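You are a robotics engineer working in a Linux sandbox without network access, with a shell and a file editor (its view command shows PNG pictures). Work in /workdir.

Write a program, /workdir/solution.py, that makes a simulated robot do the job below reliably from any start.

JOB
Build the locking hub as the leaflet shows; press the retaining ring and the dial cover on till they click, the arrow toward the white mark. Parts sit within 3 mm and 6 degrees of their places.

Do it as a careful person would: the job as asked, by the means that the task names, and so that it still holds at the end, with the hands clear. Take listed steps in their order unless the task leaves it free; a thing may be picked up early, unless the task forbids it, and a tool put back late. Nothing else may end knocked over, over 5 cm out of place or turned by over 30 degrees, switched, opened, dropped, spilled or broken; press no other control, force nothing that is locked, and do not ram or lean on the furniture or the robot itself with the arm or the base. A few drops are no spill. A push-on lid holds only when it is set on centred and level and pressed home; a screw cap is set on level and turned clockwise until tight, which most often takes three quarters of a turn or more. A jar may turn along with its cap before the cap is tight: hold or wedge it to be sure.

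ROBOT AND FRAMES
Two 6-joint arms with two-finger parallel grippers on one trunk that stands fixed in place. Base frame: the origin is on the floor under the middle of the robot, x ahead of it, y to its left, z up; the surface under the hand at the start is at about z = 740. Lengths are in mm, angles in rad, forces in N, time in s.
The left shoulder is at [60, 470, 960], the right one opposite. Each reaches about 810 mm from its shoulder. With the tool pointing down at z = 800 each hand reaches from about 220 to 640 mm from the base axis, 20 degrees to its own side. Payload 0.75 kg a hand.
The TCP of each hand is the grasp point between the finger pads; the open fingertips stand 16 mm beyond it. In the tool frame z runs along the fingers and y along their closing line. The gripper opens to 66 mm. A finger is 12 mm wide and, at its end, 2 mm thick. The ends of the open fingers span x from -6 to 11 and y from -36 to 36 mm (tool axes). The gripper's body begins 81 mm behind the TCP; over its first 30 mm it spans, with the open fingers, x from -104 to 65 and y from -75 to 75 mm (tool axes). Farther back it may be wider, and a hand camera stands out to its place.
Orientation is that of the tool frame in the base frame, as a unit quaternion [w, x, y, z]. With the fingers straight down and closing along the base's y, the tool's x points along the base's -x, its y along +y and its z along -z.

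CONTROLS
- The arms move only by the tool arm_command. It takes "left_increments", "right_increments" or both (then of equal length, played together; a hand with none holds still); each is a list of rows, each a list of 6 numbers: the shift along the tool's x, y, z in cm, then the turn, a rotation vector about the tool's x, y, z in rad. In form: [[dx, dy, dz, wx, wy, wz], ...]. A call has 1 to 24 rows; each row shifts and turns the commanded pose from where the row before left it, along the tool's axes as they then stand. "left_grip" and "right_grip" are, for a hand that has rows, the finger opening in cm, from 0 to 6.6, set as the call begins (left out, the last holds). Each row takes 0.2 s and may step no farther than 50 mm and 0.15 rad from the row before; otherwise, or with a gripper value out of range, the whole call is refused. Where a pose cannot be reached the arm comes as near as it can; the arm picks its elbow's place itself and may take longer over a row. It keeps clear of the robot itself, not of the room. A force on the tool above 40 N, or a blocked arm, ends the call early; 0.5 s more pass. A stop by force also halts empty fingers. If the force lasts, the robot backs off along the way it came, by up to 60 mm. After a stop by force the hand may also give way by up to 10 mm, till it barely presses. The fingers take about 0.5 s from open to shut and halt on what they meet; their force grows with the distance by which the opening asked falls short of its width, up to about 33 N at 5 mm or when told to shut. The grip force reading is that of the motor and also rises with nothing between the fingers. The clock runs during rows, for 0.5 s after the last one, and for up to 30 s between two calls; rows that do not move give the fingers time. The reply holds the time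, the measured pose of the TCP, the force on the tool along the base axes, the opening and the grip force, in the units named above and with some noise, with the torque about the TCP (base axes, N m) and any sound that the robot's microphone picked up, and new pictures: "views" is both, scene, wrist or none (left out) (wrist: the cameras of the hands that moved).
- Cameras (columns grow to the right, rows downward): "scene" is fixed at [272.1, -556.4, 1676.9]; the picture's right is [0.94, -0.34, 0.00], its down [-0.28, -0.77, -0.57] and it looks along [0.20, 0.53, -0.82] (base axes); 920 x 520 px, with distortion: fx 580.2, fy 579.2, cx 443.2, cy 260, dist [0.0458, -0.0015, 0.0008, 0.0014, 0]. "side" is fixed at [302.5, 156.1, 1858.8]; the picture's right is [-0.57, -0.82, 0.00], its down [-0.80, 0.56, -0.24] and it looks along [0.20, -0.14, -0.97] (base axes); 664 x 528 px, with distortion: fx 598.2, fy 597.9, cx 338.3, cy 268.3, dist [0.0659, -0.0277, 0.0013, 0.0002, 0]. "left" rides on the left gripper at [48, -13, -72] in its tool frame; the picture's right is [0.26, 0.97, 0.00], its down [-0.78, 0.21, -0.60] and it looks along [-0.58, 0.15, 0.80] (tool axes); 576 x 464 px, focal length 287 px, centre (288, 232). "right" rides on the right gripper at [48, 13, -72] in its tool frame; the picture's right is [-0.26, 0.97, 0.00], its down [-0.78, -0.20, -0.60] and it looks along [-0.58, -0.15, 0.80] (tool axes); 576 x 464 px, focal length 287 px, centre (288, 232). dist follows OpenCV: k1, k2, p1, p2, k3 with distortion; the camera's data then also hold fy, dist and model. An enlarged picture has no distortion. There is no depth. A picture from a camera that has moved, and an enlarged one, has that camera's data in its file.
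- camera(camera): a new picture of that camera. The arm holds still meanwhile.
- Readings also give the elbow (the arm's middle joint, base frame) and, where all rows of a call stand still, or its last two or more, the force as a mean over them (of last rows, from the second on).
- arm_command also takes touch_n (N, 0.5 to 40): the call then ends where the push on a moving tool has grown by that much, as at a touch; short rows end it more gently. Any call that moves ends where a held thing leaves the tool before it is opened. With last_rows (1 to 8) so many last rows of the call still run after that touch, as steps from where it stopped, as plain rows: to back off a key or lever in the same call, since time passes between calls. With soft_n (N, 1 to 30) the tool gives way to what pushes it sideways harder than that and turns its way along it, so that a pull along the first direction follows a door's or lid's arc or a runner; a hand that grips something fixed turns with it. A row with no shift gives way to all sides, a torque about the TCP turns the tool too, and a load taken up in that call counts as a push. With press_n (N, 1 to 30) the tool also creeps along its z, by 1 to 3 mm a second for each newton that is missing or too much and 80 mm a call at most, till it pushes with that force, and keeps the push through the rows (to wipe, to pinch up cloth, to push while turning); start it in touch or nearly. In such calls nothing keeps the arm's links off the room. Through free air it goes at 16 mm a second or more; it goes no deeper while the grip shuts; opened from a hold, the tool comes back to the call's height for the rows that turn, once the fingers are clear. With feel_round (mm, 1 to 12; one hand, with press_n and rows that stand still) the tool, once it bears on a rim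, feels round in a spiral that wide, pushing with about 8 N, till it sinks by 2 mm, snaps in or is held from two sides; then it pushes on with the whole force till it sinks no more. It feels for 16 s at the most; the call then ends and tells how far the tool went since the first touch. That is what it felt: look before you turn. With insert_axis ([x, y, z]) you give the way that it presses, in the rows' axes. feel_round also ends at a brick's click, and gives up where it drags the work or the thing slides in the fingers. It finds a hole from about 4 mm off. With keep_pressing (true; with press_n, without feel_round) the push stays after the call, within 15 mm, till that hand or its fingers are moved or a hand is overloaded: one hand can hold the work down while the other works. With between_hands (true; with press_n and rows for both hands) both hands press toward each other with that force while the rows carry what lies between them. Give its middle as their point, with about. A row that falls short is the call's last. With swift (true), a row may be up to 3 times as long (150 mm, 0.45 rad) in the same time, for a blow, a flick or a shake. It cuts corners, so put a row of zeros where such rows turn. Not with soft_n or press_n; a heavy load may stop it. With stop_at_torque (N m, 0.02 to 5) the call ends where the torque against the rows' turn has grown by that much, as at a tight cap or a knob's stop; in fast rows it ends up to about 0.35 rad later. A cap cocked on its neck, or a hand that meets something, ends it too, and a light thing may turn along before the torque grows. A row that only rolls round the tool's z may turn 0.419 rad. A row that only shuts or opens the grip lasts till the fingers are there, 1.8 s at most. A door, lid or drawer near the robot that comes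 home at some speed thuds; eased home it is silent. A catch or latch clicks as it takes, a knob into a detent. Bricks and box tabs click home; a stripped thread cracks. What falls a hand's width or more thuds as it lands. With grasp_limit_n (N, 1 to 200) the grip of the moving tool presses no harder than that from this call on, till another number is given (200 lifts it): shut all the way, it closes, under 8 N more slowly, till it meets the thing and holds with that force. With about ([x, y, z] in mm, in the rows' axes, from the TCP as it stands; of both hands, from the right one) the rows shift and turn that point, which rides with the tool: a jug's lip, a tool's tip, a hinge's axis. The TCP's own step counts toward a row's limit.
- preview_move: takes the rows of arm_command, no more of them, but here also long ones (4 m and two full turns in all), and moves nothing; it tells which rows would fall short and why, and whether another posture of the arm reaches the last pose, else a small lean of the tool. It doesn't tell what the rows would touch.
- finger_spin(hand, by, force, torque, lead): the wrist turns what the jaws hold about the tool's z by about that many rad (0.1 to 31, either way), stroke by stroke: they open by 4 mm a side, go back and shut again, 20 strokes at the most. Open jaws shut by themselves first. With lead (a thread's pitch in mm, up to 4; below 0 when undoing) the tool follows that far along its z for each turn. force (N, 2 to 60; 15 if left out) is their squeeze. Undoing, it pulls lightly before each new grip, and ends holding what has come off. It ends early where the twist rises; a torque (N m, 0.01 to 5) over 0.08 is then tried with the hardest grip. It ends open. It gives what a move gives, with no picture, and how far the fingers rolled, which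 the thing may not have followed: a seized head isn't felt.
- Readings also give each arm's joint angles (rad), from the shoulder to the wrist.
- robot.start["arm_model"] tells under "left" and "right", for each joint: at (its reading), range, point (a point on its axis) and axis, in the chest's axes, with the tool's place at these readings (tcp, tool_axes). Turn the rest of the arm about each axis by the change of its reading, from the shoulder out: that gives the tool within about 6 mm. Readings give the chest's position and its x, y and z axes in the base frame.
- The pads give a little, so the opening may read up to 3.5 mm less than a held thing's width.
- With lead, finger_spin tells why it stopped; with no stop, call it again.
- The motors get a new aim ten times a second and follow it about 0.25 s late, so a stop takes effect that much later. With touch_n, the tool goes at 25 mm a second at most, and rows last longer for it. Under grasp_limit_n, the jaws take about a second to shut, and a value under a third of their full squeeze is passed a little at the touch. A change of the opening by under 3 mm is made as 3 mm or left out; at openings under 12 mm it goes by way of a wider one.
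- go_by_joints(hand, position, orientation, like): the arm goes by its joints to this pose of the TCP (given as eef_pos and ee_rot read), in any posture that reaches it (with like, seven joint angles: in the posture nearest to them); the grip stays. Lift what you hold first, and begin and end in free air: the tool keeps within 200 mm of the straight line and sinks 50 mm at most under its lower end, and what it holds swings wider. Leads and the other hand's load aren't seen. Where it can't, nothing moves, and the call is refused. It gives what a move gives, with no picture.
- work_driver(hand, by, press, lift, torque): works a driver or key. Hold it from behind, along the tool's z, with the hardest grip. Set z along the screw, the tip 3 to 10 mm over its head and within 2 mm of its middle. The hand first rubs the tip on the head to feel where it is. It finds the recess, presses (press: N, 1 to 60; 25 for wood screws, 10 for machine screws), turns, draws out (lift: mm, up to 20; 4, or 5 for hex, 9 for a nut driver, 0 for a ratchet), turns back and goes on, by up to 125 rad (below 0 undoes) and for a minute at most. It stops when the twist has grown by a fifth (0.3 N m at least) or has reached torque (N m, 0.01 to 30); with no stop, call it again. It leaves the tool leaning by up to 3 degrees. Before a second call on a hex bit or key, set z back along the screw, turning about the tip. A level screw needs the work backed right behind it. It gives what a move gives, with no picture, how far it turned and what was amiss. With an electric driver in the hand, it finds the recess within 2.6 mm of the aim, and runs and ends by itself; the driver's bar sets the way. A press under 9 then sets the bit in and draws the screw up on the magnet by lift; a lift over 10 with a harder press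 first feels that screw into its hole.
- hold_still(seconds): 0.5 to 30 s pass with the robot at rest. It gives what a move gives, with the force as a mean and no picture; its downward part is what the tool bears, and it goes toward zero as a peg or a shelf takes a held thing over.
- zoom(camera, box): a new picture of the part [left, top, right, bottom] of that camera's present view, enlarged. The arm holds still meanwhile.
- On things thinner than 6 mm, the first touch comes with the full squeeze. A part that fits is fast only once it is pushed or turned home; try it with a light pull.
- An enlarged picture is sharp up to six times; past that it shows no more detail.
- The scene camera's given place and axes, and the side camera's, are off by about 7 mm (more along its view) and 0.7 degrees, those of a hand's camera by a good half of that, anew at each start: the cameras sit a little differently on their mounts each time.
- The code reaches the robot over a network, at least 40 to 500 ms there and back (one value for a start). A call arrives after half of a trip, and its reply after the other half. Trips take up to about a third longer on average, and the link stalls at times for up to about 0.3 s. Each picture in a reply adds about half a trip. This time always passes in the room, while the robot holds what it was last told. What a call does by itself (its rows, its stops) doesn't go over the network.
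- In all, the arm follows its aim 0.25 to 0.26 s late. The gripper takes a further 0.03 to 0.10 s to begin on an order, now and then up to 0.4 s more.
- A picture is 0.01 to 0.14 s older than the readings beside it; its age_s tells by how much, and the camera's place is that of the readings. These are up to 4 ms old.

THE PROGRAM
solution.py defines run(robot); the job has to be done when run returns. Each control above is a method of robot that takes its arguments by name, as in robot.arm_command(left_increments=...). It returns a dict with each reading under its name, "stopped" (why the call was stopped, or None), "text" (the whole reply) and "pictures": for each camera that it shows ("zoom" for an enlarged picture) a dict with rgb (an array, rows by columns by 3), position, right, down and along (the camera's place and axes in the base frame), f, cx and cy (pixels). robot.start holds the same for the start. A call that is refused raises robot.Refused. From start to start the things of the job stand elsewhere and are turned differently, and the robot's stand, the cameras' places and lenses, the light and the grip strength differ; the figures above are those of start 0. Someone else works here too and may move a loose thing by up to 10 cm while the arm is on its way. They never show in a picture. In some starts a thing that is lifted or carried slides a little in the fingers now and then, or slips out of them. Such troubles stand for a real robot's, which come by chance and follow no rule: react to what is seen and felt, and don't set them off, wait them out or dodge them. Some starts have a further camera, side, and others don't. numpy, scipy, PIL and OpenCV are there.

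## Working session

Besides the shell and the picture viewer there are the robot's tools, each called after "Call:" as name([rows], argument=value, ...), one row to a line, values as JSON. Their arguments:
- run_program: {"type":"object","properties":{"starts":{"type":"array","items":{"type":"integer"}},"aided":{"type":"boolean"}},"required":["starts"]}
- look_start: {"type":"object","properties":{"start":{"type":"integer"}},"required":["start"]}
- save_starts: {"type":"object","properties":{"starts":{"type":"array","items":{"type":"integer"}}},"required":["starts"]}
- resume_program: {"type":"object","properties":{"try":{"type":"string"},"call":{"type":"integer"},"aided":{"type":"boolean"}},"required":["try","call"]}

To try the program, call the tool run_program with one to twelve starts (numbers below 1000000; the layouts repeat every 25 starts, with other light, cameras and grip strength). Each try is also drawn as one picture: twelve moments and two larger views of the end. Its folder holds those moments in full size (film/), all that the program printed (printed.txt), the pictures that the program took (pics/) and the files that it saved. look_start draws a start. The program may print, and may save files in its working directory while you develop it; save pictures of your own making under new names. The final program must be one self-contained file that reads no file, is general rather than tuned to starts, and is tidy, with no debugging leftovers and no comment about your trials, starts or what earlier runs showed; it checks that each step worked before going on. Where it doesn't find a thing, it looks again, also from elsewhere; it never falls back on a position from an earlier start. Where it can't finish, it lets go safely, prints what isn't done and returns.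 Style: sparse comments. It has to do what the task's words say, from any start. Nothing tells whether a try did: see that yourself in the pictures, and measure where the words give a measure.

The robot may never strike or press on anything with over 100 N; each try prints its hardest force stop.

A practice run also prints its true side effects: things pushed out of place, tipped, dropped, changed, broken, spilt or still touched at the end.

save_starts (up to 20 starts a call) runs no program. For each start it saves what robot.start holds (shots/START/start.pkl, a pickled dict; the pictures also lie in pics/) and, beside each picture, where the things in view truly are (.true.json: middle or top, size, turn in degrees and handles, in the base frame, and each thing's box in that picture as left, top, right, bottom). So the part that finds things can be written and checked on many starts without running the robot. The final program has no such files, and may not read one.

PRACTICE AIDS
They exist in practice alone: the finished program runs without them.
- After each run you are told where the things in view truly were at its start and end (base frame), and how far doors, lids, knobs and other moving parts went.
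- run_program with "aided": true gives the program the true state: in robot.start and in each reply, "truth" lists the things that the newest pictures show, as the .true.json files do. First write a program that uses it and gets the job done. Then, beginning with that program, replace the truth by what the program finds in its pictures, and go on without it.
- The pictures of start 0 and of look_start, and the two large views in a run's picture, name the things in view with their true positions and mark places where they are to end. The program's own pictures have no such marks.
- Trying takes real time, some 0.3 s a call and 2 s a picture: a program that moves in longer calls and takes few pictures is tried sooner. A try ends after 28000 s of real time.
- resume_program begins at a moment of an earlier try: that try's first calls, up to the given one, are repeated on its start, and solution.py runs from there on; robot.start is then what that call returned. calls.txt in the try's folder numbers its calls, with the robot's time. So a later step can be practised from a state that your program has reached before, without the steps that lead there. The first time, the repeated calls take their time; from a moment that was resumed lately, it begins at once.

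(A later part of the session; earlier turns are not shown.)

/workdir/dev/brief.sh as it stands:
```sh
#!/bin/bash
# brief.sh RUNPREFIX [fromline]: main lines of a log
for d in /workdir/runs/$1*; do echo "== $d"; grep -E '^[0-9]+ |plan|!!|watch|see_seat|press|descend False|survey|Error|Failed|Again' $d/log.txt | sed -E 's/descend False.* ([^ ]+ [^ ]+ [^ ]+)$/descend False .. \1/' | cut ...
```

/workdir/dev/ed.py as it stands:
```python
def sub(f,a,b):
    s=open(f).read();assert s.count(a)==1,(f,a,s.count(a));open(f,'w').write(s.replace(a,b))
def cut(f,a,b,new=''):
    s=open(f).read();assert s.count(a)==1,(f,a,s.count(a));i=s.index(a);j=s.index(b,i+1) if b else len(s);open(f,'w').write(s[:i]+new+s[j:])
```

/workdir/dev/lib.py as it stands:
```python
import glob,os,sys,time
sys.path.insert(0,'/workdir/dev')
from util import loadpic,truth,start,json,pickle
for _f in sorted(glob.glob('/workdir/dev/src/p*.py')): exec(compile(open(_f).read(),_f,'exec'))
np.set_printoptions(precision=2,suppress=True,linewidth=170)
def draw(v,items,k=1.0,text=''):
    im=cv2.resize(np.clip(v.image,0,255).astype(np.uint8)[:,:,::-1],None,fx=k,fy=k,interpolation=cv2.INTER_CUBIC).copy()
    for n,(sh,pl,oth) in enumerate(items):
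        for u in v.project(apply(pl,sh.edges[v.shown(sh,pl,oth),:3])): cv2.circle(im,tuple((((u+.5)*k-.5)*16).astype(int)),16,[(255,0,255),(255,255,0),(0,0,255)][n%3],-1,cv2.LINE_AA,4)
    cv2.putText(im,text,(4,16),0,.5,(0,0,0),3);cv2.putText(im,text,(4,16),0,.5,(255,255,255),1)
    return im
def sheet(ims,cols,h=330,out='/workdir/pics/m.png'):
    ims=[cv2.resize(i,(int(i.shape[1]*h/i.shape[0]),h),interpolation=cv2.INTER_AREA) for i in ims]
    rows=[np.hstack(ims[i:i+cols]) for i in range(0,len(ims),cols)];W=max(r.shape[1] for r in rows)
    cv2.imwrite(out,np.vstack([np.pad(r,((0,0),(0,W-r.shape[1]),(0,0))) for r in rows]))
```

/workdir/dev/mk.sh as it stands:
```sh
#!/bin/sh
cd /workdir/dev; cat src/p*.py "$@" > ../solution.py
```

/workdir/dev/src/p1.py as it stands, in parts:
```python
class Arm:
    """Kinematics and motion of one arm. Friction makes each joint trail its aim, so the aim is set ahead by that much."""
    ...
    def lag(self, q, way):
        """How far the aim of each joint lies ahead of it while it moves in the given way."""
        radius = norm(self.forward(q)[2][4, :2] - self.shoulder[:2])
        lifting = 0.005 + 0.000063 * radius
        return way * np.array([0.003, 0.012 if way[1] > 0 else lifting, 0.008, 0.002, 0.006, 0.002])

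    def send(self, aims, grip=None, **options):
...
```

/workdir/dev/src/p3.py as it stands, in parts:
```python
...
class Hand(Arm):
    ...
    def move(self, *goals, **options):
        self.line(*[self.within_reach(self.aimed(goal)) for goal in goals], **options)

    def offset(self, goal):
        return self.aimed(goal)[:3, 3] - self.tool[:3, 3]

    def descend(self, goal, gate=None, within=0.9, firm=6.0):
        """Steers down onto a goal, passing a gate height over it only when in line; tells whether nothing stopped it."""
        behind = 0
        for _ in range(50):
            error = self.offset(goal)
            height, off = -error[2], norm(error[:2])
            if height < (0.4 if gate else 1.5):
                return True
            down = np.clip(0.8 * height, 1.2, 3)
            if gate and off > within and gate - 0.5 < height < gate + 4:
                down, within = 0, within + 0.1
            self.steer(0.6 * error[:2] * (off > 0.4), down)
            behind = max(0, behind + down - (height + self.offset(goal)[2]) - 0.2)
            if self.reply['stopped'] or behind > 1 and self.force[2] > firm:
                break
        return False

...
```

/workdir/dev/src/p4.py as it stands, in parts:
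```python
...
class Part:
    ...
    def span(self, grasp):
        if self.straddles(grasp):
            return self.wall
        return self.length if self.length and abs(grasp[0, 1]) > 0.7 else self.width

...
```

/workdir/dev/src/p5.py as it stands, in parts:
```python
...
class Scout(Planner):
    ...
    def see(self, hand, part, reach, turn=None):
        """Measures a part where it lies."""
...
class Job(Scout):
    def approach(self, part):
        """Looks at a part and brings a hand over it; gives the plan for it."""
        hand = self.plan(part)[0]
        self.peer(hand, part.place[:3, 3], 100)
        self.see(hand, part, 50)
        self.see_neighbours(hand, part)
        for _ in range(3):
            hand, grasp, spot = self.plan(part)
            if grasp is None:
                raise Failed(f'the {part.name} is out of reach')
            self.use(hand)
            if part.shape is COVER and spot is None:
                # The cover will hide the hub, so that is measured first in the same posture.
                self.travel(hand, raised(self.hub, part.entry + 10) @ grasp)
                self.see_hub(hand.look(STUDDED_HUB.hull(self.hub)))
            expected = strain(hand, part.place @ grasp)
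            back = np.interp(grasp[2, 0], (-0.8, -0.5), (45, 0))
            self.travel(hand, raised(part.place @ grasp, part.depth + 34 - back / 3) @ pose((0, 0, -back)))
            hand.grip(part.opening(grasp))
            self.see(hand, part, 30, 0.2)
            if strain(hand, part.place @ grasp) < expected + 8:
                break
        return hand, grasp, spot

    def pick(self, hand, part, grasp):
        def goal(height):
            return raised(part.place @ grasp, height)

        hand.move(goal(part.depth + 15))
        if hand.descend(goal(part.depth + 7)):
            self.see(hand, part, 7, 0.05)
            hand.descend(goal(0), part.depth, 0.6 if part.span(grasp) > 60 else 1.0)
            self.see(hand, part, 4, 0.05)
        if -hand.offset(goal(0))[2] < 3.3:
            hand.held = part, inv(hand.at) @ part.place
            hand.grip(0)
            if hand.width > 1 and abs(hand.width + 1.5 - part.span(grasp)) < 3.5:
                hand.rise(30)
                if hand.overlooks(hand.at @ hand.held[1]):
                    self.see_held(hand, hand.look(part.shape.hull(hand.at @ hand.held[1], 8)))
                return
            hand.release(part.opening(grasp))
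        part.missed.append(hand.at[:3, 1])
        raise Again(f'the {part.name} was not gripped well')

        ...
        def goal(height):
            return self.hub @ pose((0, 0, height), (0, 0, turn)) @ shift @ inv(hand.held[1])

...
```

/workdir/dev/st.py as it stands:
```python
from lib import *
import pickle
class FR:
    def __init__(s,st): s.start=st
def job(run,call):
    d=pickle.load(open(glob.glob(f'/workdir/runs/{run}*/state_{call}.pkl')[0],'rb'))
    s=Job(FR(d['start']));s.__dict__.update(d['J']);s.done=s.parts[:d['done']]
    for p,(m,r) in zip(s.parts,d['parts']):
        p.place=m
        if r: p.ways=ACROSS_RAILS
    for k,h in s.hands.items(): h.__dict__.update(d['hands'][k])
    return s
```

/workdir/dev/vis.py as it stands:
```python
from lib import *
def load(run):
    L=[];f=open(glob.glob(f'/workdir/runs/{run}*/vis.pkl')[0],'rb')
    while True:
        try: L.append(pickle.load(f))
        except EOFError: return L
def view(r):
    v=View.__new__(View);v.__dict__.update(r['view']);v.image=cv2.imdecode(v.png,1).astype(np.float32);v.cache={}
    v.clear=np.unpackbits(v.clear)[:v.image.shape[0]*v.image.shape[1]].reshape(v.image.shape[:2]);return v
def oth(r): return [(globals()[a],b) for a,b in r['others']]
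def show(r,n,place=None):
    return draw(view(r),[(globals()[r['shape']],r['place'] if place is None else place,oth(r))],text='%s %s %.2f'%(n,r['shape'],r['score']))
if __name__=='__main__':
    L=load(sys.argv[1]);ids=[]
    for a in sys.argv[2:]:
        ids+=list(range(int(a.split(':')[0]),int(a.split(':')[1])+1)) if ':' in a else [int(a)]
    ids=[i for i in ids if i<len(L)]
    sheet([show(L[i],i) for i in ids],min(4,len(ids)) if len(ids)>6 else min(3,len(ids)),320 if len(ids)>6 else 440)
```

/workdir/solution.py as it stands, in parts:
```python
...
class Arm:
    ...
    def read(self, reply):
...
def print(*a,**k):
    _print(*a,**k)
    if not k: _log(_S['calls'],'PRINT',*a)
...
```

```bash
cd /workdir/dev; awk '/^157 fit/,/insert/' ../runs/045_start21/log.txt | cut -c1-230; cd ../runs; echo; cat 03[6-9]*/log.txt 04*/log.txt | awk '/ pick /{p=$4" "$5; n=0} /descend/{last=$NF; tf=$3} /grip \(1\) 0 ->/{split(last,a,","); sub(/\(.*/,"",a[3]); h[p]=h[p]" "a[3]} END{for(k in h) print k":"h[k]}'; cd ../dev; python3 vis.py 045_start21 60 61 62 66 106 110
```

```text
157 fit retaining ring
  157 plan (0) right lean 19 q [ 0.85 -0.28  0.66 -0.23  0.6   0.48] spot None
   v54 RING r50 0.85 [529.7  25.3 765.9] d [-3.4 -4.8 11.2] tilt [-0.3 -0.6] yaw 0.1 0.1s
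   v55 RING r6 0.85 [529.7  25.4 765.8] d [ 0.   0.1 -0.1] tilt [-0.4 -0.6] yaw 0.1 0.1s
   v56 DIAL_SPRING r6 0.56 [534.7  29.8 758. ] d [ 5.1  4.4 -7.9] tilt [0.6 0. ] yaw 0.1 0.1s
   v57 RAILS r3 0.31 [527.9  24.2 761. ] d [-1.3 -0.4  0.5] tilt [-0.3  0.2] yaw 3.0 0.2s
  159 plan (0) right lean 34 q [ 0.91 -0.24  0.54 -0.45  0.81  0.91] spot None
  161 grip (1) 58 -> 58.0
   v58 RING r30 0.90 [530.   19.  762.7] d [ 0.8 -5.6 -2.8] tilt [1.6 2.2] yaw 3.0 0.2s
162 pick right retaining ring 
  166 descend True 0.3,0.3,12 1.4,0.6,11 0.8,-0.1,6 0.5,-0.2,1
   v59 RING r7 0.89 [530.9  22.3 763. ] d [-0.7  1.2  0.1] tilt [ 0.2 -0.1] yaw 3.0 0.1s
  170 descend True 1.1,-1.4,13 1.0,-1.5,9 1.1,2.0,5 -1.0,-2.4,-6
   v60 RING r4 0.88 [530.9  22.2 763. ] d [-0.1 -0.1 -0. ] tilt [-0. -0.] yaw 3.0 0.1s
  172 grip (1) 0 -> 38.0
   v61 RING r4 0.91 [533.3  21.6 798.8] d [-0.2 -2.4  0.8] tilt [-0.3 -0.1] yaw 2.7 0.1s
174 insert retaining ring

thrust washer: 0 2 0 2 -2 1 -2 2 -2 1 -1 3 -1 2 0 1 -3 2 0 2 0 2 0 2 -2 1 -0 2 -1 2 -0 3 -0 1 -1 1 -0 2 2 1 2 -1 2 -0 2 -1 3 -1 2 -1 2
dial cover: -2 -1 -0 0 -3 -1 -0 -0 -2 -1 -1 3 -1 0 -1 -1 -0 -2 0 0 -0 -1 0
retaining ring: -0 -1 1 -1 1 -1 -0 -2 0 1 -1 0 -0 1 -3 -1 -1 0 0 1 1 -0 1 -1 2 0 -0 -2 3 -0 1 -6 0 -0 2 -1 1 -0 0
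return spring: -1 -0 0 -1 -2 -1 -2 -0 -1 -0 0 -0 -2 -0 -0 -2 0 -1 -1 -1 0 0 -4 -2 -1 -1
dial spring: 0 0 0 -0 0 -1 -0 -1 -0 0 -0 -1 0 -0 -0 -0 -2 -1 -3 -1 0 0 -0 -0
cam cup: 0 -1 0 -1 -1 -0 -0 0 0 -0 0 0 0 -1 -0 -0 0 0 -0 0
clutch ring: 0 -1 -0 -1 -1 -1 -1 0 -1 0 -0 0 0 -1 -0 -0 -1 -1 -2 0 -1 -0 -0 -0 -1 -1 -0 0
drive gear: -0 -0 0 -2 -0 -6 -1 -1 0 -3 0 -0 -0 -0 0 -2 0 -2 -3 -1 -0 -0 -0 -1 -1 -3 0 -1 -1 0 0 -1 -3 -1 -0 -1 -1 -0 -1 -3
```

View /workdir/pics/m.png

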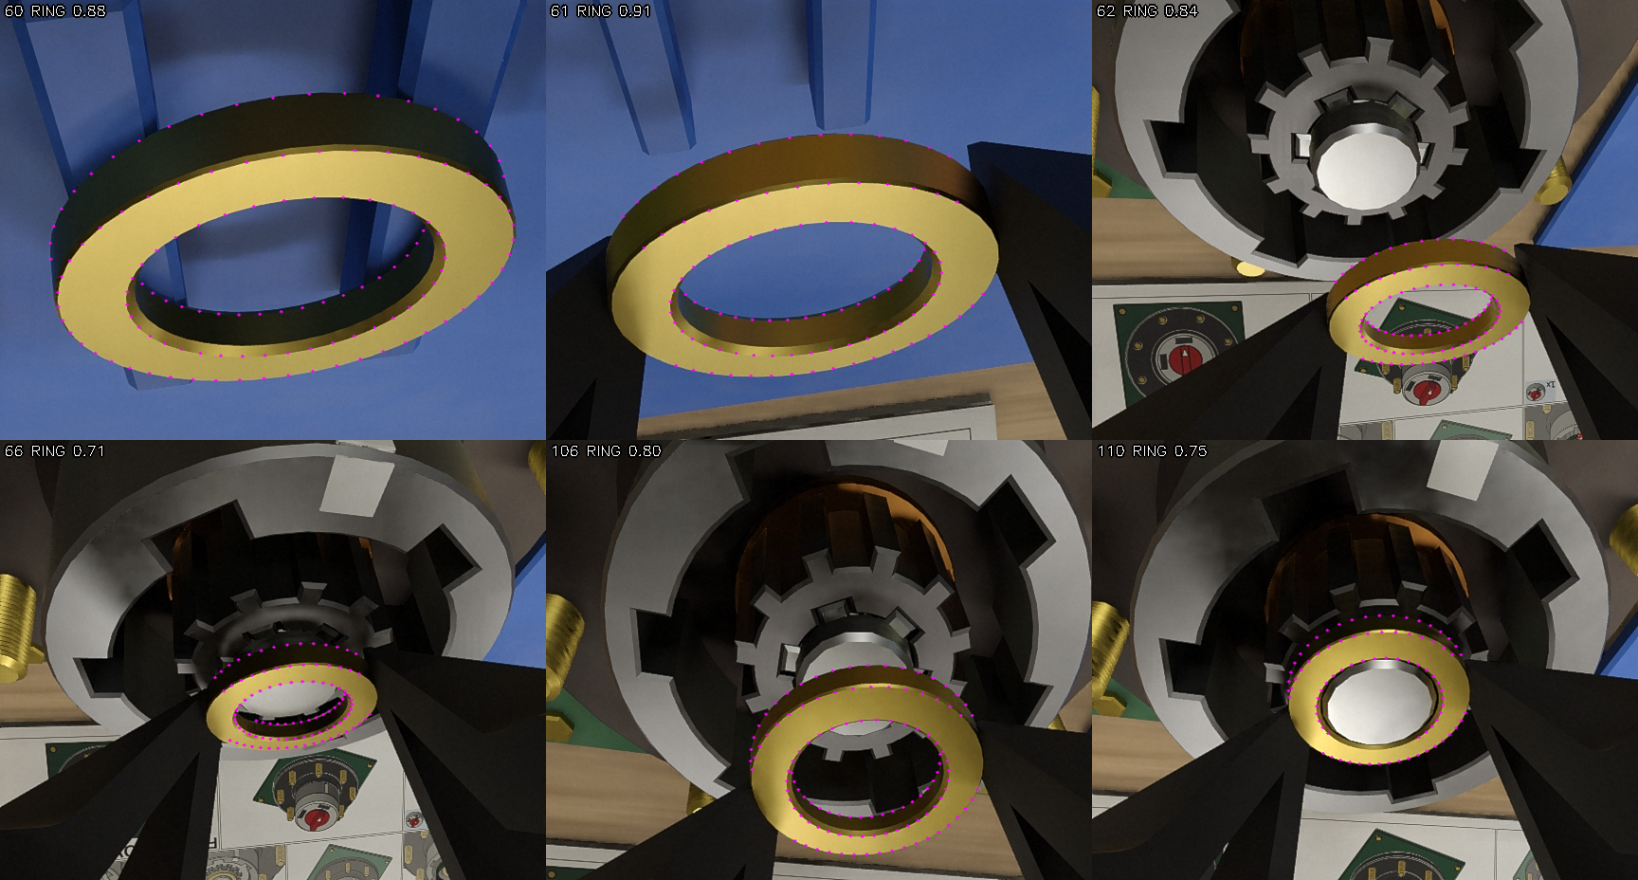

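```bash
cd /workdir/dev; cat > e.py <<'E'
from ed import *
cut('src/p5.py','''        hand.move(goal(part.depth + 15))
''','''            hand.held = part, inv(hand.at) @ part.place
''','''        for _ in range(3):
            hand.move(goal(part.depth + 15))
            if hand.descend(goal(part.depth + 7)):
                self.see(hand, part, 7, 0.05)
                hand.descend(goal(0), part.depth, 0.6 if part.span(grasp) > 60 else 1.0)
                self.see(hand, part, 4, 0.05)
            too_high = -hand.offset(goal(0))[2]
            if too_high > -3.3:
                break
        if too_high < 4:
''')
E
python3 e.py; grep -E 'survey|plan|PRINT|GEAR' ../runs/044_start14/log.txt | cut -c1-250 | head; ls ../runs/044_start14 ../runs/044_start14/film; ls ../shots/14 2>/dev/null; head -c 1500 t16.py
```

```text
../runs/044_start14:
pics
pics
start.pkl
from st import *
from scipy.optimize import differential_evolution as de
s=job('036_start14',84);h=s.right;h.sag=np.eye(4);print(h.links,h.shoulder)
s.hub=pose((560,-150,827),(0,0,np.pi));p=s.parts[1]
p.place=pose((683,-102,770.7),(0,13*DEG,0))
posts=s.posts(p)
rail=[(x,y,z) for x in(-25,30) for y in np.linspace(-75,75,16) for z in(-81,-96,-111)]
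cube=[(54+13*a,14+13*b,-81+13*c) for a,b,c in np.random.default_rng(0).normal(size=(80,3))/1 for a,b,c in [np.array([a,b,c])/norm([a,b,c])]]
d405=[(x,y,z) for x in(-104,-60) for y in(-24,0,24) for z in(-81,-111,-140)]
motor=[(35*np.cos(a),35*np.sin(a),z) for a in np.arange(12)*np.pi/6 for z in(-120,-150,-180,-210,-240)]
def ev(x,off,w,depth,show=False):
    way,lean,roll=x
    p.depth=depth
    G=p.place@p.grasp(way,lean,off)@pose((0,0,12))@pose(turn=(roll,0,0))@pose((0,0,-12))
    q=h.inverse(G)
    fing=[pt for side in(-1,1) for d in range(0,75,5) for pt in finger(side,w,d)]
    c=[clearance(apply(G,P),posts) for P in(rail,cube,d405,motor,fing)]
    lim=min((-0.165-q[1])*200,(q[2]-0.15)*100,(q[4]-0.1)*100,(2.3-abs(q[3]))*100)
    if show: print('way %.0f lean %.0f world %.0f az %.0f roll %.0f'%(way/DEG,lean/DEG,np.arccos(-G[2,2])/DEG,np.arctan2(G[1,2],G[0,2])/DEG,roll/DEG),'q',q,'clear',np.round(c,1))
    return -min(min(c),lim+5)
for off,w,depth in[(0,66,11),(0,66,6),(19.5,26,6),(-19.5,26,6),(0,0,5)]:
  for b in [(-40,15),(15,110)]:
    r=de(ev,[(b[0]*DEG,b[1]*DEG),(0,85*DEG),(-.15,.15)],args=(off,w,depth),seed=1,maxiter=25,popsizgrep: ../runs/044_start14/log.txt: No such file or directory
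ls: cannot access '../runs/044_start14/film': No such file or directory
```

```bash
cd /workdir/dev; echo '{}' > cfg.json; ./mk.sh dbg.py; python3 -c "import ast;ast.parse(open('../solution.py').read())"
```

```text
(no output)
```

Call:
run_program(starts=[112,115,116,120,121,123], aided=true)

```text
start 112: the program ran to its end; ended at 772 s after 527 calls; force stops 0; side effects: none; picture: runs/049_start112/film.png
truly, at the start (base frame, mm): thrust washer middle [539.0, 210.0, 762.0], turned -107.0 degrees; drive gear middle [647.0, 106.0, 763.0], turned 57.0 degrees; return spring middle [432.0, 93.0, 752.0], turned 73.0 degrees; dial spring middle [420.0, -531.0, 746.0], turned 83.0 degrees; clutch ring middle [347.0, -291.0, 746.0], turned 97.0 degrees; cam cup middle [362.0, -409.0, 753.0], turned 45.0 degrees; retaining ring middle [512.0, 124.0, 762.0], turned -107.0 degrees; dial cover middle [546.0, -400.0, 766.0], turned -42.0 degrees; parts board middle [578.0, 150.0, 750.0], turned -107.0 degrees
truly, at the end (base frame, mm): thrust washer middle [559.0, -150.0, 797.0], turned -165.0 degrees; drive gear middle [560.0, -150.0, 812.0], turned 90.0 degrees; return spring middle [558.0, -150.0, 802.0], turned 41.0 degrees; dial spring middle [560.0, -150.0, 843.0], turned 173.0 degrees; clutch ring middle [560.0, -150.0, 815.0], turned 90.0 degrees; cam cup middle [560.0, -150.0, 834.0], turned 104.0 degrees; retaining ring middle [560.0, -150.0, 828.0], turned -166.0 degrees; dial cover middle [560.0, -150.0, 848.0], turned -91.0 degrees
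Trying again: the retaining ring is not in the fingers.
Trying again: the clutch ring is not in the fingers.

start 115: the program ran to its end; ended at 793 s after 542 calls; force stops 0; side effects: none; picture: runs/049_start115/film.png
truly, at the start (base frame, mm): thrust washer middle [553.0, 189.0, 762.0], turned -107.0 degrees; drive gear middle [690.0, 124.0, 763.0], turned -2.0 degrees; return spring middle [377.0, -121.0, 747.0], turned -39.0 degrees; dial spring middle [410.0, 31.0, 746.0], turned 149.0 degrees; clutch ring middle [484.0, -335.0, 746.0], turned -1.0 degrees; cam cup middle [326.0, -347.0, 753.0], turned 46.0 degrees; retaining ring middle [527.0, 103.0, 762.0], turned -107.0 degrees; dial cover middle [678.0, -481.0, 766.0], turned -3.0 degrees; parts board middle [593.0, 130.0, 750.0], turned -107.0 degrees
truly, at the end (base frame, mm): thrust washer middle [560.0, -149.0, 797.0], turned -167.0 degrees; drive gear middle [560.0, -150.0, 812.0], turned 90.0 degrees; return spring middle [560.0, -150.0, 802.0], turned -53.0 degrees; dial spring middle [560.0, -150.0, 843.0], turned 113.0 degrees; clutch ring middle [560.0, -150.0, 815.0], turned 30.0 degrees; cam cup middle [560.0, -150.0, 834.0], turned 18.0 degrees; retaining ring middle [560.0, -150.0, 828.0], turned -166.0 degrees; dial cover middle [560.0, -150.0, 848.0], turned -90.0 degrees

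start 116: the program ran to its end; ended at 872 s after 512 calls; force stops 0; side effects: none; picture: runs/049_start116/film.png
truly, at the start (base frame, mm): thrust washer middle [482.0, 269.0, 762.0], turned -85.0 degrees; drive gear middle [572.0, 75.0, 757.0], turned -128.0 degrees; return spring middle [675.0, 206.0, 753.0], turned -93.0 degrees; dial spring middle [357.0, -257.0, 746.0], turned -90.0 degrees; clutch ring middle [500.0, -296.0, 746.0], turned -99.0 degrees; cam cup middle [603.0, -258.0, 753.0], turned 148.0 degrees; retaining ring middle [490.0, 179.0, 762.0], turned -85.0 degrees; dial cover middle [640.0, -419.0, 766.0], turned -32.0 degrees; parts board middle [540.0, 229.0, 750.0], turned -85.0 degrees
truly, at the end (base frame, mm): thrust washer middle [560.0, -51.0, 797.0], turned -164.0 degrees; drive gear middle [560.0, -50.0, 812.0], turned -150.0 degrees; return spring middle [559.0, -51.0, 802.0], turned 114.0 degrees; dial spring middle [559.0, -51.0, 843.0], turned 135.0 degrees; clutch ring middle [559.0, -50.0, 815.0], turned -150.0 degrees; cam cup middle [560.0, -50.0, 834.0], turned 178.0 degrees; retaining ring middle [560.0, -50.0, 828.0], turned -133.0 degrees; dial cover middle [560.0, -50.0, 848.0], turned -90.0 degrees; parts board middle [540.0, 229.0, 750.0], turned -85.0 degrees

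start 120: the program ran to its end; ended at 824 s after 497 calls; force stops 0; side effects: none; picture: runs/049_start120/film.png
truly, at the start (base frame, mm): thrust washer middle [464.0, 204.0, 762.0], turned -110.0 degrees; drive gear middle [542.0, 101.0, 763.0], turned 62.0 degrees; return spring middle [456.0, -41.0, 752.0], turned 74.0 degrees; dial spring middle [684.0, -202.0, 746.0], turned -73.0 degrees; clutch ring middle [387.0, -323.0, 746.0], turned -67.0 degrees; cam cup middle [618.0, -324.0, 753.0], turned 147.0 degrees; retaining ring middle [433.0, 119.0, 762.0], turned -110.0 degrees; dial cover middle [723.0, -517.0, 766.0], turned 132.0 degrees; parts board middle [500.0, 142.0, 750.0], turned -110.0 degrees
truly, at the end (base frame, mm): thrust washer middle [560.0, -150.0, 797.0], turned -167.0 degrees; drive gear middle [560.0, -150.0, 812.0], turned 30.0 degrees; return spring middle [560.0, -149.0, 802.0], turned 135.0 degrees; dial spring middle [560.0, -150.0, 843.0], turned 157.0 degrees; clutch ring middle [560.0, -150.0, 815.0], turned -150.0 degrees; cam cup middle [560.0, -150.0, 834.0], turned 157.0 degrees; retaining ring middle [560.0, -150.0, 828.0], turned -166.0 degrees; dial cover middle [560.0, -150.0, 848.0], turned -90.0 degrees; parts board middle [500.0, 142.0, 750.0], turned -110.0 degrees

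start 121: the program ran to its end; ended at 676 s after 431 calls; force stops 0; side effects: none; picture: runs/049_start121/film.png
truly, at the start (base frame, mm): thrust washer middle [524.0, 119.0, 762.0], turned -87.0 degrees; drive gear middle [597.0, 255.0, 753.0], turned -153.0 degrees; return spring middle [289.0, -71.0, 747.0], turned 90.0 degrees; dial spring middle [421.0, 63.0, 746.0], turned -16.0 degrees; clutch ring middle [348.0, -253.0, 746.0], turned -82.0 degrees; cam cup middle [372.0, -360.0, 753.0], turned 6.0 degrees; retaining ring middle [529.0, 29.0, 762.0], turned -87.0 degrees; dial cover middle [706.0, -542.0, 766.0], turned -54.0 degrees; parts board middle [581.0, 77.0, 750.0], turned -87.0 degrees
truly, at the end (base frame, mm): thrust washer middle [560.0, -150.0, 797.0], turned 169.0 degrees; drive gear middle [560.0, -150.0, 812.0], turned 150.0 degrees; return spring middle [561.0, -149.0, 802.0], turned 59.0 degrees; dial spring middle [559.0, -150.0, 843.0], turned -30.0 degrees; clutch ring middle [560.0, -151.0, 815.0], turned -150.0 degrees; cam cup middle [560.0, -151.0, 834.0], turned 63.0 degrees; retaining ring middle [560.0, -150.0, 828.0], turned -103.0 degrees; dial cover middle [560.0, -150.0, 848.0], turned -90.0 degrees
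Trying again: the thrust washer was not gripped well.

start 123: the program ran to its end; ended at 829 s after 565 calls; force stops 1, the hardest at 40 N; side effects: none; picture: runs/049_start123/film.png
truly, at the start (base frame, mm): thrust washer middle [463.0, 167.0, 762.0], turned -86.0 degrees; drive gear middle [699.0, 116.0, 753.0], turned -115.0 degrees; return spring middle [378.0, -42.0, 747.0], turned 2.0 degrees; dial spring middle [673.0, -346.0, 746.0], turned -165.0 degrees; clutch ring middle [368.0, -161.0, 746.0], turned -111.0 degrees; cam cup middle [430.0, -443.0, 753.0], turned 52.0 degrees; retaining ring middle [469.0, 77.0, 762.0], turned -86.0 degrees; dial cover middle [619.0, -477.0, 766.0], turned 40.0 degrees; parts board middle [521.0, 125.0, 750.0], turned -86.0 degrees
truly, at the end (base frame, mm): thrust washer middle [560.0, -150.0, 797.0], turned -149.0 degrees; drive gear middle [560.0, -150.0, 812.0], turned -90.0 degrees; return spring middle [561.0, -151.0, 802.0], turned -11.0 degrees; dial spring middle [559.0, -151.0, 843.0], turned -143.0 degrees; clutch ring middle [561.0, -150.0, 815.0], turned -150.0 degrees; cam cup middle [559.0, -151.0, 834.0], turned 99.0 degrees; retaining ring middle [560.0, -150.0, 828.0], turned -164.0 degrees; dial cover middle [560.0, -150.0, 848.0], turned -90.0 degrees
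Trying again: the drive gear was not gripped well.
Trying again: the drive gear is not in the fingers.
```

```bash
cd /workdir/dev; awk '/fit drive/,/insert drive/' ../runs/049_start123/log.txt | cut -c1-220 | head -70; echo; grep -B7 -A6 "not in the fingers" ../runs/049_start112/log.txt | cut -c1-200;  grep -B9 "not gripped" ../runs/049_start121/log.txt | cut -c1-200
```

```text
90 fit drive gear
  90 plan (0) left lean 55 q [-0.44 -0.19  0.67 -1.09  0.3   1.14] spot [360.  40.]
   v56 GEAR r50 0.80 [703.3 121.8 767.3] d [8.1 8.6 4.8] tilt [ 0.1 -0.2] yaw 3.8 0.2s
  94 plan (0) left lean 55 q [-0.42 -0.19  0.64 -1.03  0.33  1.13] spot [360.  40.]
  97 grip (1) 66 -> 66.0
   v57 GEAR r30 0.69 [713.3 134.1 771.8] d [ 9.7 12.5  4.3] tilt [-1.7 -1.1] yaw 6.7 0.9s
98 pick left drive gear 
  102 descend True -1.2,-0.6,6 -0.6,-0.7,4 0.5,-0.4,2 0.4,-0.7,1(F5)
  106 descend False 0.4,-0.7,19 -0.5,0.6,13(F5) -0.8,0.4,10(F5) -0.3,0.2,8(F7) -0.1,0.6,6(F6)
106 PRINT Trying again: the drive gear was not gripped well.
106 recover
  107 plan (0) left lean 55 q [-0.42 -0.2   0.66 -1.    0.27  1.1 ] spot [360.  40.]
   v58 GEAR r50 0.82 [700.6 120.5 766.7] d [-11.  -12.4  -4.3] tilt [1.6 1. ] yaw 3.8 0.3s
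  110 plan (0) left lean 55 q [-0.57 -0.18  0.62  0.9   0.35 -1.14] spot [360.  40.]
  113 grip (1) 66 -> 66.0
   v59 GEAR r30 0.75 [707.8 139.6 763.7] d [ 5.  17.7 -3.6] tilt [-0.  -2.1] yaw 6.8 0.1s
114 pick left drive gear 
  117 descend True -0.3,4.3,6 1.4,3.4,4(F5) 0.3,0.8,-1(F5)
  124 descend True 0.3,0.8,17 0.3,1.6,14(F6) 0.4,0.6,14(F5) 0.0,0.8,10(F6) 0.6,-0.2,8 0.0,0.3,3(F5) -0.3,0.4,1(F5) 0.1,0.2,-0(F6)
      T drive gear [699.0, 117.0, 753.0] -115.0 1
  125 grip (1) 0 -> 50.4
      T drive gear [695.0, 123.0, 753.0] -114.0 0
  127 !! stopped in row 4 (left hand): the force on the tool passed its limit at 40 N (the readings are from after the stop); the commanded pose is now the measured one
      T drive gear [694.0, 123.0, 753.0] -114.0 0
127 put_down left 
  128 !! stopped in row 8 (left hand): the held thing left the tool; the commanded pose is now the measured one
      T drive gear [696.0, 121.0, 753.0] -113.0 0
  129 grip (1) 55 -> 55.1
129 PRINT Trying again: the drive gear is not in the fingers.
129 recover
130 find drive gear
130 survey  
  spot 61 GEAR 0.70
  138 survey (8) hub [ 561. -151.  827.] board 267 thrust [ 1. -1.] drive [-4. -3.] retaining [-1. -1.] return [ 4. -2.] clutch [-1. -3.] cam [-1. -5.] dial [-2. -1.] dial [-0. -0.]
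  138 plan (0) left lean 51 q [-0.45 -0.21  0.66 -0.67  0.33  0.72] spot [360.  40.]
  141 grip (1) 66 -> 66.0
   v61 GEAR r50 0.81 [699.4 123.7 767.4] d [7.8 5.6 4.5] tilt [0.2 2.2] yaw 5.7 0.2s
  142 plan (0) left lean 55 q [-0.58 -0.2   0.65  0.96  0.37 -1.22] spot [360.  40.]
  145 grip (1) 66 -> 66.0
   v62 GEAR r30 0.72 [703.7 144.7 763.6] d [ 4.1 18.4 -3.2] tilt [-0.1 -2.3] yaw 8.9 0.2s
146 pick left drive gear 
  149 descend True -0.3,1.7,4 1.4,1.5,2 1.0,1.4,1
   v63 GEAR r7 0.62 [703.5 139.6 762.5] d [-0.1 -2.3 -0.6] tilt [0.2 0.1] yaw 8.5 0.2s
  159 descend True 1.1,3.6,20 -0.3,2.1,14 -0.2,0.7,14(F6) 0.2,-0.3,12(F5) 0.6,-1.2,10 0.1,-1.1,6(F5) 0.5,-0.5,5 0.1,0.5,1(F5) 0.1,0.6,1 -0.3,0.9,-3(F5)
      T drive gear [696.0, 122.0, 753.0] -113.0 0
  160 grip (1) 0 -> 50.4
      T drive gear [698.0, 124.0, 778.0] -112.0 0
161 put_down left 
      T drive gear [396.0, 25.0, 818.0] -81.0 2
      T drive gear [354.0, 25.0, 775.0] -77.0 6
  171 descend False -1.8,1.4,36 -0.2,-0.1,34 0.1,0.5,31 -0.0,-0.0,28 -0.3,0.5,25 0.6,-2.2,22 0.4,-2.0,20 0.4,1.2,17 0.6,0.8,17(F5)
      T drive gear [356.0, 24.0, 756.0] -78.0 6
      T drive gear [356.0, 24.0, 753.0] -78.0 0
  172 grip (1) 66 -> 66.0
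  173 plan (0) right lean 14 q [ 1.04 -0.44  0.88  0.    0.9   0.01] spot None
   v64 GEAR r50 0.87 [357.   21.7 766. ] d [ -3.7 -19.    2.9] tilt [0.1 0.3] yaw 44.1 0.3s
   v65 RETURN_SPRING r20 0.77 [382.3 -43.  751.8] d [ 0.6  0.9 -0.4] tilt [ 0.  -0.6] yaw -0.0 0.1s
  180 plan (0) right lean 14 q [ 1.03 -0.51  1.01  0.01  0.85 -0.01] spot None
  182 grip (1) 66 -> 65.8
   v66 GEAR r30 0.84 [357.7  21.6 766.2] d [ 0.5 -0.5  0.2] tilt [-0.2 -0.1] yaw 44.0 0.3s
183 pick right drive gear 
  185 descend True -1.1,-1.3,4 -0.6,-1.9,0
   v67 GEAR r7 0.81 [357.5  21.3 766.2] d [-0.  -0.1  0. ] tilt [-0.1 -0.2] yaw 44.0 0.1s
  192 descend True -0.5,-1.7,18 -0.2,-0.3,15 0.2,0.6,13 0.5,0.9,10 0.1,-1.9,5 -0.6,-1.5,3 0.3,-0.1,0
   v68 GEAR r4 0.80 [357.5  21.4 766.3] d [0.  0.1 0.1] tilt [0. 0.] yaw 43.9 0.2s
  194 grip (1) 0 -> 50.4
      T drive gear [355.0, 23.0, 782.0] -78.0 0
      T drive gear [355.0, 24.0, 783.0] -78.0 0
   v69 GEAR r4 0.71 [357.   21.1 796. ] d [-0.1 -0.2  0.5] tilt [-0.  -0.1] yaw 43.8 0.2s
196 insert drive gear

  193 descend True -1.0,1.7,11 -0.7,-0.9,11 -0.6,-0.6,7 -0.8,-0.2,5 -1.9,0.6,-1
   v78 RING r4 0.90 [513.3 125.  766.2] d [0.1 0.2 0.3] tilt [ 0.1 -0.1] yaw -16.3 0.1s
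      T retaining ring [514.0, 123.0, 763.0] -107.0 0
  195 grip (1) 0 -> 38.4
  196 !! stopped in row 4 (left hand): the held thing left the tool; the commanded pose is now the measured one
      T retaining ring [513.0, 125.0, 762.0] -106.0 0
  197 grip (1) 44 -> 44.4
197 PRINT Trying again: the retaining ring is not in the fingers.
197 recover
198 find retaining ring
198 survey  
  spot 82 RING 0.92/0.92/0.83
  206 survey (8) hub [ 561. -149.  828.] board 239 thrust [1. 1.] drive [1. 1.] retaining [2. 3.] return [-2. -2.] clutch [ 1. -0.] cam [2. 0.] dial [-7. 26.] dial [2. 1.]
  206 plan (0) left lean 8 q [-0.69 -0.46  0.91  0.17  0.99 -0.95] spot [400.   0.]
--
  346 descend True 0.5,-0.1,13 0.0,-0.1,9 0.4,-0.4,7 0.4,-0.2,5 -1.1,0.8,1 -0.3,-0.3,-3
   v124 CLUTCH r4 0.89 [ 348.3 -290.1  751.4] d [ 0.3  0.  -0.2] tilt [-0.  0.] yaw -24.3 0.1s
      T clutch ring [347.0, -292.0, 746.0] 97.0 0
  348 grip (1) 0 -> 14.8
  349 !! stopped in row 6 (right hand): the held thing left the tool; the commanded pose is now the measured one
      T clutch ring [348.0, -294.0, 746.0] 96.0 0
  350 grip (1) 20 -> 20.0
350 PRINT Trying again: the clutch ring is not in the fingers.
350 recover
351 find clutch ring
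351 survey  
  spot 127 CLUTCH 0.17/0.81
  358 survey (7) hub [ 560. -149.  828.] board 251 thrust [1. 1.] drive [1. 1.] retaining [0. 1.] return [2. 1.] clutch [ 0. -0.] cam [2. 0.] dial [-7. 26.] dial [2. 1.]
  358 plan (0) right wall lean 8 q [ 0.45 -1.02  2.05  0.06  0.4  -0.24] spot None
   v22 RAILS r3 0.00 [380.3 -23.5 737.2] d [0. 0. 0.] tilt [-0. -0.] yaw -45.1 0.2s
  38 plan (0) right lean 14 q [ 0.95 -0.56  1.18  0.01  0.71  0.16] spot None
  40 grip (1) 66 -> 66.1
   v23 WASHER r30 0.77 [382.4 -24.4 742.1] d [ 2.1 -0.9  0.9] tilt [-0.2  1.2] yaw -45.1 0.1s
41 pick right thrust washer 
  47 descend True 2.3,2.6,12 3.2,4.1,10 1.6,3.6,8 0.2,1.5,4 0.4,0.2,2 -0.5,-0.4,-1
   v24 WASHER r7 0.79 [382.1 -23.5 742. ] d [-0.1 -0.  -0.1] tilt [-0.1  0. ] yaw -45.1 0.1s
  53 descend False -0.4,-0.4,10 -1.1,-1.0,6 -1.2,-1.1,6 0.1,0.2,6 0.6,0.6,5 0.7,1.0,4(F8)
   v25 WASHER r4 0.76 [382.2 -23.5 742.1] d [ 0.2 -0.   0.1] tilt [ 0. -0.] yaw -45.1 0.1s
54 PRINT Trying again: the thrust washer was not gripped well.
```

```bash
cd /workdir/dev; cat > x1.py <<'E'

import pickle
np.set_printoptions(precision=3,suppress=True,linewidth=170)
def run(robot):
    d=pickle.load(open('/workdir/runs/049_start123/state_90.pkl','rb'))
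    now=robot.start;robot.start=d['start'];h=Arm(robot,'left');h.read(now);h.aim=h.q+h.lag(h.q,np.array([0,1,-1,0,0,0]))
    def show(t):
        g=[x for x in (h.reply['truth'].get('things') if isinstance(h.reply['truth'],dict) else h.reply['truth']) if x['name']=='drive gear'] if h.reply.get('truth') else []
        print(t,(h.aim-h.q),h.tool[:3,3].round(),h.force.round(),np.round(h.reply['left_moment'],1),h.reply['stopped'] and h.reply['stopped'][:50],g and g[0].get('centre'))
    show('start');q0=h.q.copy();print(q0)
    for k in range(14):
        h.send([h.aim+np.array([0,-0.009,0,0,0,0])]);show(k)
    for k in range(4):
        h.send([h.aim+np.array([0,-0.009,0.008,0,0,0])]);show(k)
E
cat src/p0.py src/p1.py x1.py > ../solution.py
```

```text
(no output)
```

Call:
resume_program(try="049_start123", call=125, aided=true)

```text
start 123: the program ran to its end; ended at 233 s after 18 calls; force stops 0; side effects: none; picture: runs/050_start123/film.png
truly, at the start (base frame, mm): thrust washer middle [463.0, 167.0, 762.0], turned -86.0 degrees; drive gear middle [699.0, 116.0, 753.0], turned -115.0 degrees; return spring middle [378.0, -42.0, 747.0], turned 2.0 degrees; dial spring middle [673.0, -346.0, 746.0], turned -165.0 degrees; clutch ring middle [368.0, -161.0, 746.0], turned -111.0 degrees; cam cup middle [430.0, -443.0, 753.0], turned 52.0 degrees; retaining ring middle [469.0, 77.0, 762.0], turned -86.0 degrees; dial cover middle [619.0, -477.0, 766.0], turned 40.0 degrees; parts board middle [521.0, 125.0, 750.0], turned -86.0 degrees
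truly, at the end (base frame, mm): thrust washer middle [560.0, -150.0, 797.0], turned -149.0 degrees; drive gear middle [705.0, 113.0, 753.0], turned -114.0 degrees; return spring middle [378.0, -42.0, 747.0], turned 2.0 degrees; dial spring middle [673.0, -346.0, 746.0], turned -165.0 degrees; clutch ring middle [368.0, -161.0, 746.0], turned -111.0 degrees; cam cup middle [430.0, -443.0, 753.0], turned 52.0 degrees; retaining ring middle [469.0, 77.0, 762.0], turned -86.0 degrees; dial cover middle [619.0, -477.0, 766.0], turned 40.0 degrees; parts board middle [521.0, 125.0, 750.0], turned -86.0 degrees; leaflet middle [839.0, -211.0, 873.0], turned -93.0 degrees
start [ 0.     0.012 -0.008  0.     0.     0.   ] [704. 136. 768.] [-2.  1.  2.] [0.  0.1 0.2] None [699.0, 117.0, 753.0]
[-0.558 -0.172  0.595  0.863  0.39  -1.148]
0 [ 0.001  0.002 -0.005 -0.007 -0.004  0.009] [704. 136. 768.] [-4.  1.  0.] [0.1 0.  0.1] None [700.0, 117.0, 754.0]
1 [ 0.    -0.007 -0.006  0.009 -0.002 -0.022] [704. 136. 768.] [-4.  2.  2.] [ 0.3 -0.1  0.2] None [699.0, 117.0, 753.0]
2 [-0.001 -0.015 -0.007  0.003  0.001 -0.   ] [704. 136. 768.] [-4.  4. -1.] [-0.1 -0.1 -0.1] None [700.0, 117.0, 753.0]
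3 [-0.    -0.025 -0.007 -0.002 -0.003  0.002] [704. 136. 768.] [ 2. -1. -4.] [-0.1 -0.  -0.1] None [699.0, 117.0, 753.0]
4 [-0.001 -0.032 -0.008 -0.     0.005  0.001] [704. 136. 769.] [11. -7. -8.] [0.1 0.1 0.1] None [700.0, 116.0, 754.0]
5 [-0.001 -0.042 -0.007 -0.004  0.005  0.008] [705. 136. 770.] [ 12.  -9. -10.] [0.  0.  0.1] None [700.0, 116.0, 755.0]
6 [-0.001 -0.037 -0.014 -0.009  0.006  0.016] [706. 135. 776.] [ 12.  -9. -10.] [0.  0.1 0. ] None [702.0, 116.0, 762.0]
7 [-0.002 -0.044 -0.014  0.003  0.006  0.   ] [706. 135. 778.] [ 4. -4. -7.] [0.2 0.1 0.1] None [701.0, 116.0, 763.0]
8 [ 0.    -0.049 -0.003  0.006 -0.004 -0.003] [708. 134. 784.] [-1.  2. -4.] [-0.1 -0.1 -0.1] None [705.0, 113.0, 755.0]
9 [0. 0. 0. 0. 0. 0.] [710. 131. 797.] [-2.  1.  0.] [-0.  -0.  -0.1] stopped in row 1 (left hand): the held thing left  [705.0, 113.0, 753.0]
10 [-0.    -0.008 -0.001 -0.002 -0.001  0.001] [710. 132. 797.] [ 4. -2. -1.] [0.1 0.1 0.2] None [705.0, 113.0, 753.0]
11 [ 0.    -0.018 -0.001 -0.    -0.004 -0.001] [710. 132. 796.] [ 2. -1. -2.] [-0.  0.  0.] None [705.0, 113.0, 753.0]
12 [ 0.    -0.027  0.004 -0.002 -0.005 -0.001] [711. 132. 799.] [ 1. -1. -3.] [0.1 0.  0. ] None [705.0, 113.0, 753.0]
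13 [ 0.    -0.035  0.011  0.012 -0.011 -0.015] [712. 131. 801.] [ 1. -1. -3.] [0. 0. 0.] None [705.0, 113.0, 753.0]
0 [-0.    -0.047  0.026  0.016 -0.011 -0.019] [713. 131. 802.] [10. -8. -6.] [0. 0. 0.] None [705.0, 113.0, 753.0]
1 [-0.    -0.04   0.019  0.006 -0.009 -0.007] [712. 131. 807.] [14. -9. -7.] [0.1 0.1 0.1] None [705.0, 113.0, 753.0]
2 [-0.001 -0.037  0.013  0.009 -0.007 -0.011] [711. 132. 810.] [ 13. -10.  -7.] [0.1 0.1 0.2] None [705.0, 113.0, 753.0]
3 [ 0.    -0.041  0.019  0.01  -0.009 -0.009] [711. 132. 813.] [ 12. -10.  -7.] [0.1 0.  0.1] None [705.0, 113.0, 753.0]
```

```bash
cd /workdir/dev; cat > e.py <<'E'
from ed import *
sub('src/p5.py','if too_high < 4:','if too_high < (6 if part.shape.height < 6 else 4):')
sub('src/p3.py','''            behind = max(0, behind + down - (height + self.offset(goal)[2]) - 0.2)
            if self.reply['stopped'] or behind > 1 and self.force[2] > firm:
''','''            sunk = height + self.offset(goal)[2]
            behind = max(0, behind + down - sunk - 0.2)
            if self.reply['stopped'] or behind > 1 and sunk < 1.2 and self.force[2] > firm:
''')
E
python3 e.py; cat t16.py | tail -3; python3 t16.py 2>&1 | tail -12; ls ../runs/036_start14/film
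```

```text
  for b in [(-40,15),(15,110)]:
    r=de(ev,[(b[0]*DEG,b[1]*DEG),(0,85*DEG),(-.15,.15)],args=(off,w,depth),seed=1,maxiter=25,popsize=12,polish=False,tol=1e-3)
    print(off,w,depth,'%.1f'%-r.fun,end=' ');ev(r.x,off,w,depth,True)
(0, np.float64(305.8510258279346), np.float64(299.9633810984267), 0, np.float64(199.74936795895013), 0) [  60.  -469.8  960.1]
0 66 11 -6.9 way -1 lean 54 world 41 az 12 roll -8 q [ 0.61 -0.11  0.33 -0.41  0.71  0.79] clear [-6.9 -6.9 99.  12.5 -2.5]
0 66 11 -10.7 way 52 lean 52 world 44 az 56 roll 4 q [ 0.43 -0.09  0.32  0.57  0.73 -0.67] clear [-10.4 -10.7  99.   12.7  -0.8]
0 66 6 -4.5 way -2 lean 55 world 43 az 9 roll -7 q [ 0.62 -0.12  0.35 -0.48  0.71  0.86] clear [-4.5 -4.4 99.  14.8  0.2]
0 66 6 -8.0 way 55 lean 52 world 45 az 56 roll 7 q [ 0.43 -0.1   0.33  0.58  0.73 -0.72] clear [-8.  -8.  99.  17.1 -2.4]
19.5 26 6 -21.8 way 15 lean 16 world 3 az 22 roll 3 q [ 0.56 -0.03  0.   -0.01  1.54  0.31] clear [99.  36.5 99.  99.  16. ]
19.5 26 6 -2.2 way 17 lean 57 world 45 az 13 roll 5 q [ 0.64 -0.13  0.38 -0.48  0.63  0.7 ] clear [-2.1 -2.2 99.  11.9  5.1]
-19.5 26 6 -8.7 way -10 lean 52 world 40 az -0 roll -8 q [ 0.62 -0.1   0.28 -0.51  0.86  0.96] clear [-8.6 -8.7 99.  21.2  5.2]
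-19.5 26 6 -3.9 way 34 lean 54 world 46 az 53 roll -9 q [ 0.4  -0.12  0.39  0.62  0.66 -0.55] clear [-3.9 -3.9 99.  18.7 -2.2]
0 0 5 -4.4 way -3 lean 55 world 42 az 10 roll -8 q [ 0.61 -0.12  0.34 -0.46  0.72  0.85] clear [-4.4 -4.3 99.  17.   4.1]
0 0 5 -7.6 way 51 lean 54 world 47 az 58 roll 1 q [ 0.41 -0.1   0.34  0.67  0.73 -0.75] clear [-7.3 -7.5 99.  16.2 -3.6]
00_0s.png
01_13s.png
02_35s.png
03_48s.png
04_58s.png
05_70s.png
06_84s.png
07_97s.png
08_108s.png
09_121s.png
10_136s.png
11_149s.png
```

Call:
look_start(start=114)

```text
time_s: 0.0
left_eef_pos: [328.8, 131.6, 1024.3]
left_ee_rot: [-0.003, -0.001, 1.0, 0.005]
left_ft_force: [0.6, 0.5, -0.5]
left_moment: [0.0, 0.01, 0.04]
left_width: 65.9
left_gripper_force: 0.0
left_joint angles: [0.899, 0.262, 0.0, 1.344, 0.0, 1.55, 0.901]
left_elbow: [144.1, 364.0, 1234.0]
right_eef_pos: [360.1, -212.1, 1035.8]
right_ee_rot: [-0.004, -0.002, 1.0, -0.002]
right_ft_force: [-0.2, -0.6, -0.8]
right_moment: [-0.01, -0.02, -0.01]
right_width: 65.9
right_gripper_force: 0.1
right_joint angles: [0.707, 0.129, 0.0, 1.491, 0.005, 1.532, 0.703]
right_elbow: [134.0, -406.1, 1250.0]
chest position: [0.2, 0.1, 959.9]
chest axes: [[1.0, 0.0004, 0.0], [-0.0004, 1.0, 0.0], [0.0, 0.0, 1.0]]
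pictures: runs/051_start114/pics/000_scene.png, runs/051_start114/pics/000_right.png, runs/051_start114/pics/000_left.png, runs/051_start114/pics/000_side.png
```

View /workdir/runs/051_start114/pics/000_scene.png

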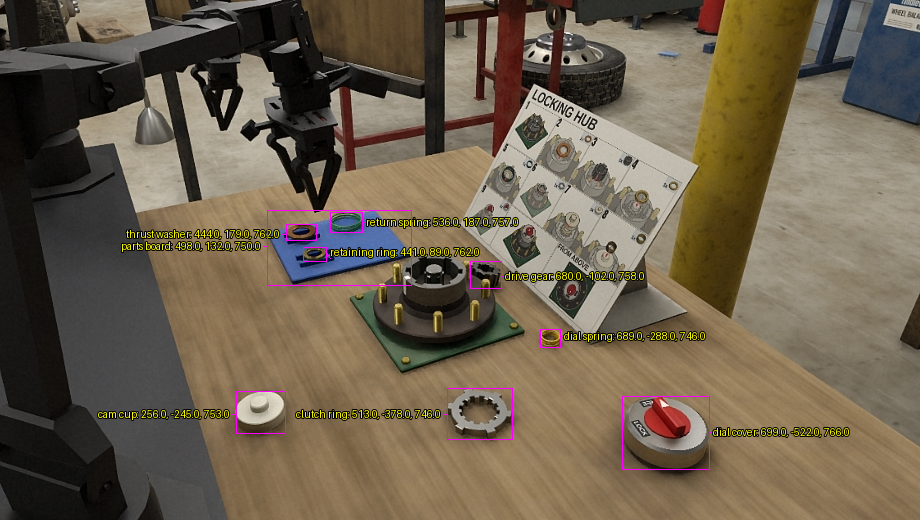

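```bash
cd /workdir/dev; W=200 ./brief.sh 036_start14 | tail -22; grep GEAR ../runs/036_start14/log.txt | tail -5 | cut -c1-200; ls ../runs/036_start14/
```

```text
  12 plan (0) left lean 8 q [-0.62 -0.68  1.34 -0.11  0.88  1.28] spot [300.  60.]
  18 plan (0) left lean 0 q [-0.68 -0.66  1.29  0.07  0.93 -0.53] spot [300.   0.]
21 pick left thrust washer 
36 put_down left 
  41 descend False .. 0.7,0.4,27 -0.1,0.8,23(F7) 0.0,0.8,23(F9)
  43 plan (0) right lean 8 q [ 1.07 -0.58  1.18  0.11  0.83 -0.03] spot None
  48 plan (0) right lean 8 q [ 1.07 -0.57  1.16  0.1   0.84 -0.03] spot None
51 pick right thrust washer 
  60 descend False .. -0.1,0.4,4 -0.5,0.2,1(F5) -0.5,0.3,1(F7)
64 insert thrust washer
  66 watch (1) [ 3.   1.8 35.4] tilt [1.3 1. ] yaw 74.7
  72 watch (1) [-0.1  0.2 14.2] tilt [-0.3  0.1] yaw 74.8
  79 watch (1) [-0.1 -0.2 -2.5] tilt [1.  0.3] yaw 75.0
  84 see_seat (3) [-0.6 -0.7 -0.3] tilt [-0.4  0.1] yaw -0.0
84 fit drive gear
  84 plan (0) None
  87 plan (0) None
    raise Failed(f'the {part.name} is out of reach')
<run_path>.Failed: the drive gear is out of reach
87 PRINT **k)
    raise Failed(f'the {part.name} is out of reach')
<run_path>.Failed: the drive gear is out of reach
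  spot 12 HUB 0.84 COVER 0.75 RETURN_SPRING 0.88 DIAL_SPRING 0.84 WASHER 0.92 RING 0.92 CUP 0.91 CLUTCH 0.82 GEAR 0.17/0.15/0.66
   v42 GEAR r50 0.76 [ 685.8 -108.5  773. ] d [ 3.  -3.3  2. ] tilt [12.5 -0.1] yaw -11.7 0.3s
bias.txt
calls.txt
film
film.png
log.txt
pics
printed.txt
solution.py
state_12.pkl
state_84.pkl
vis.pkl
```

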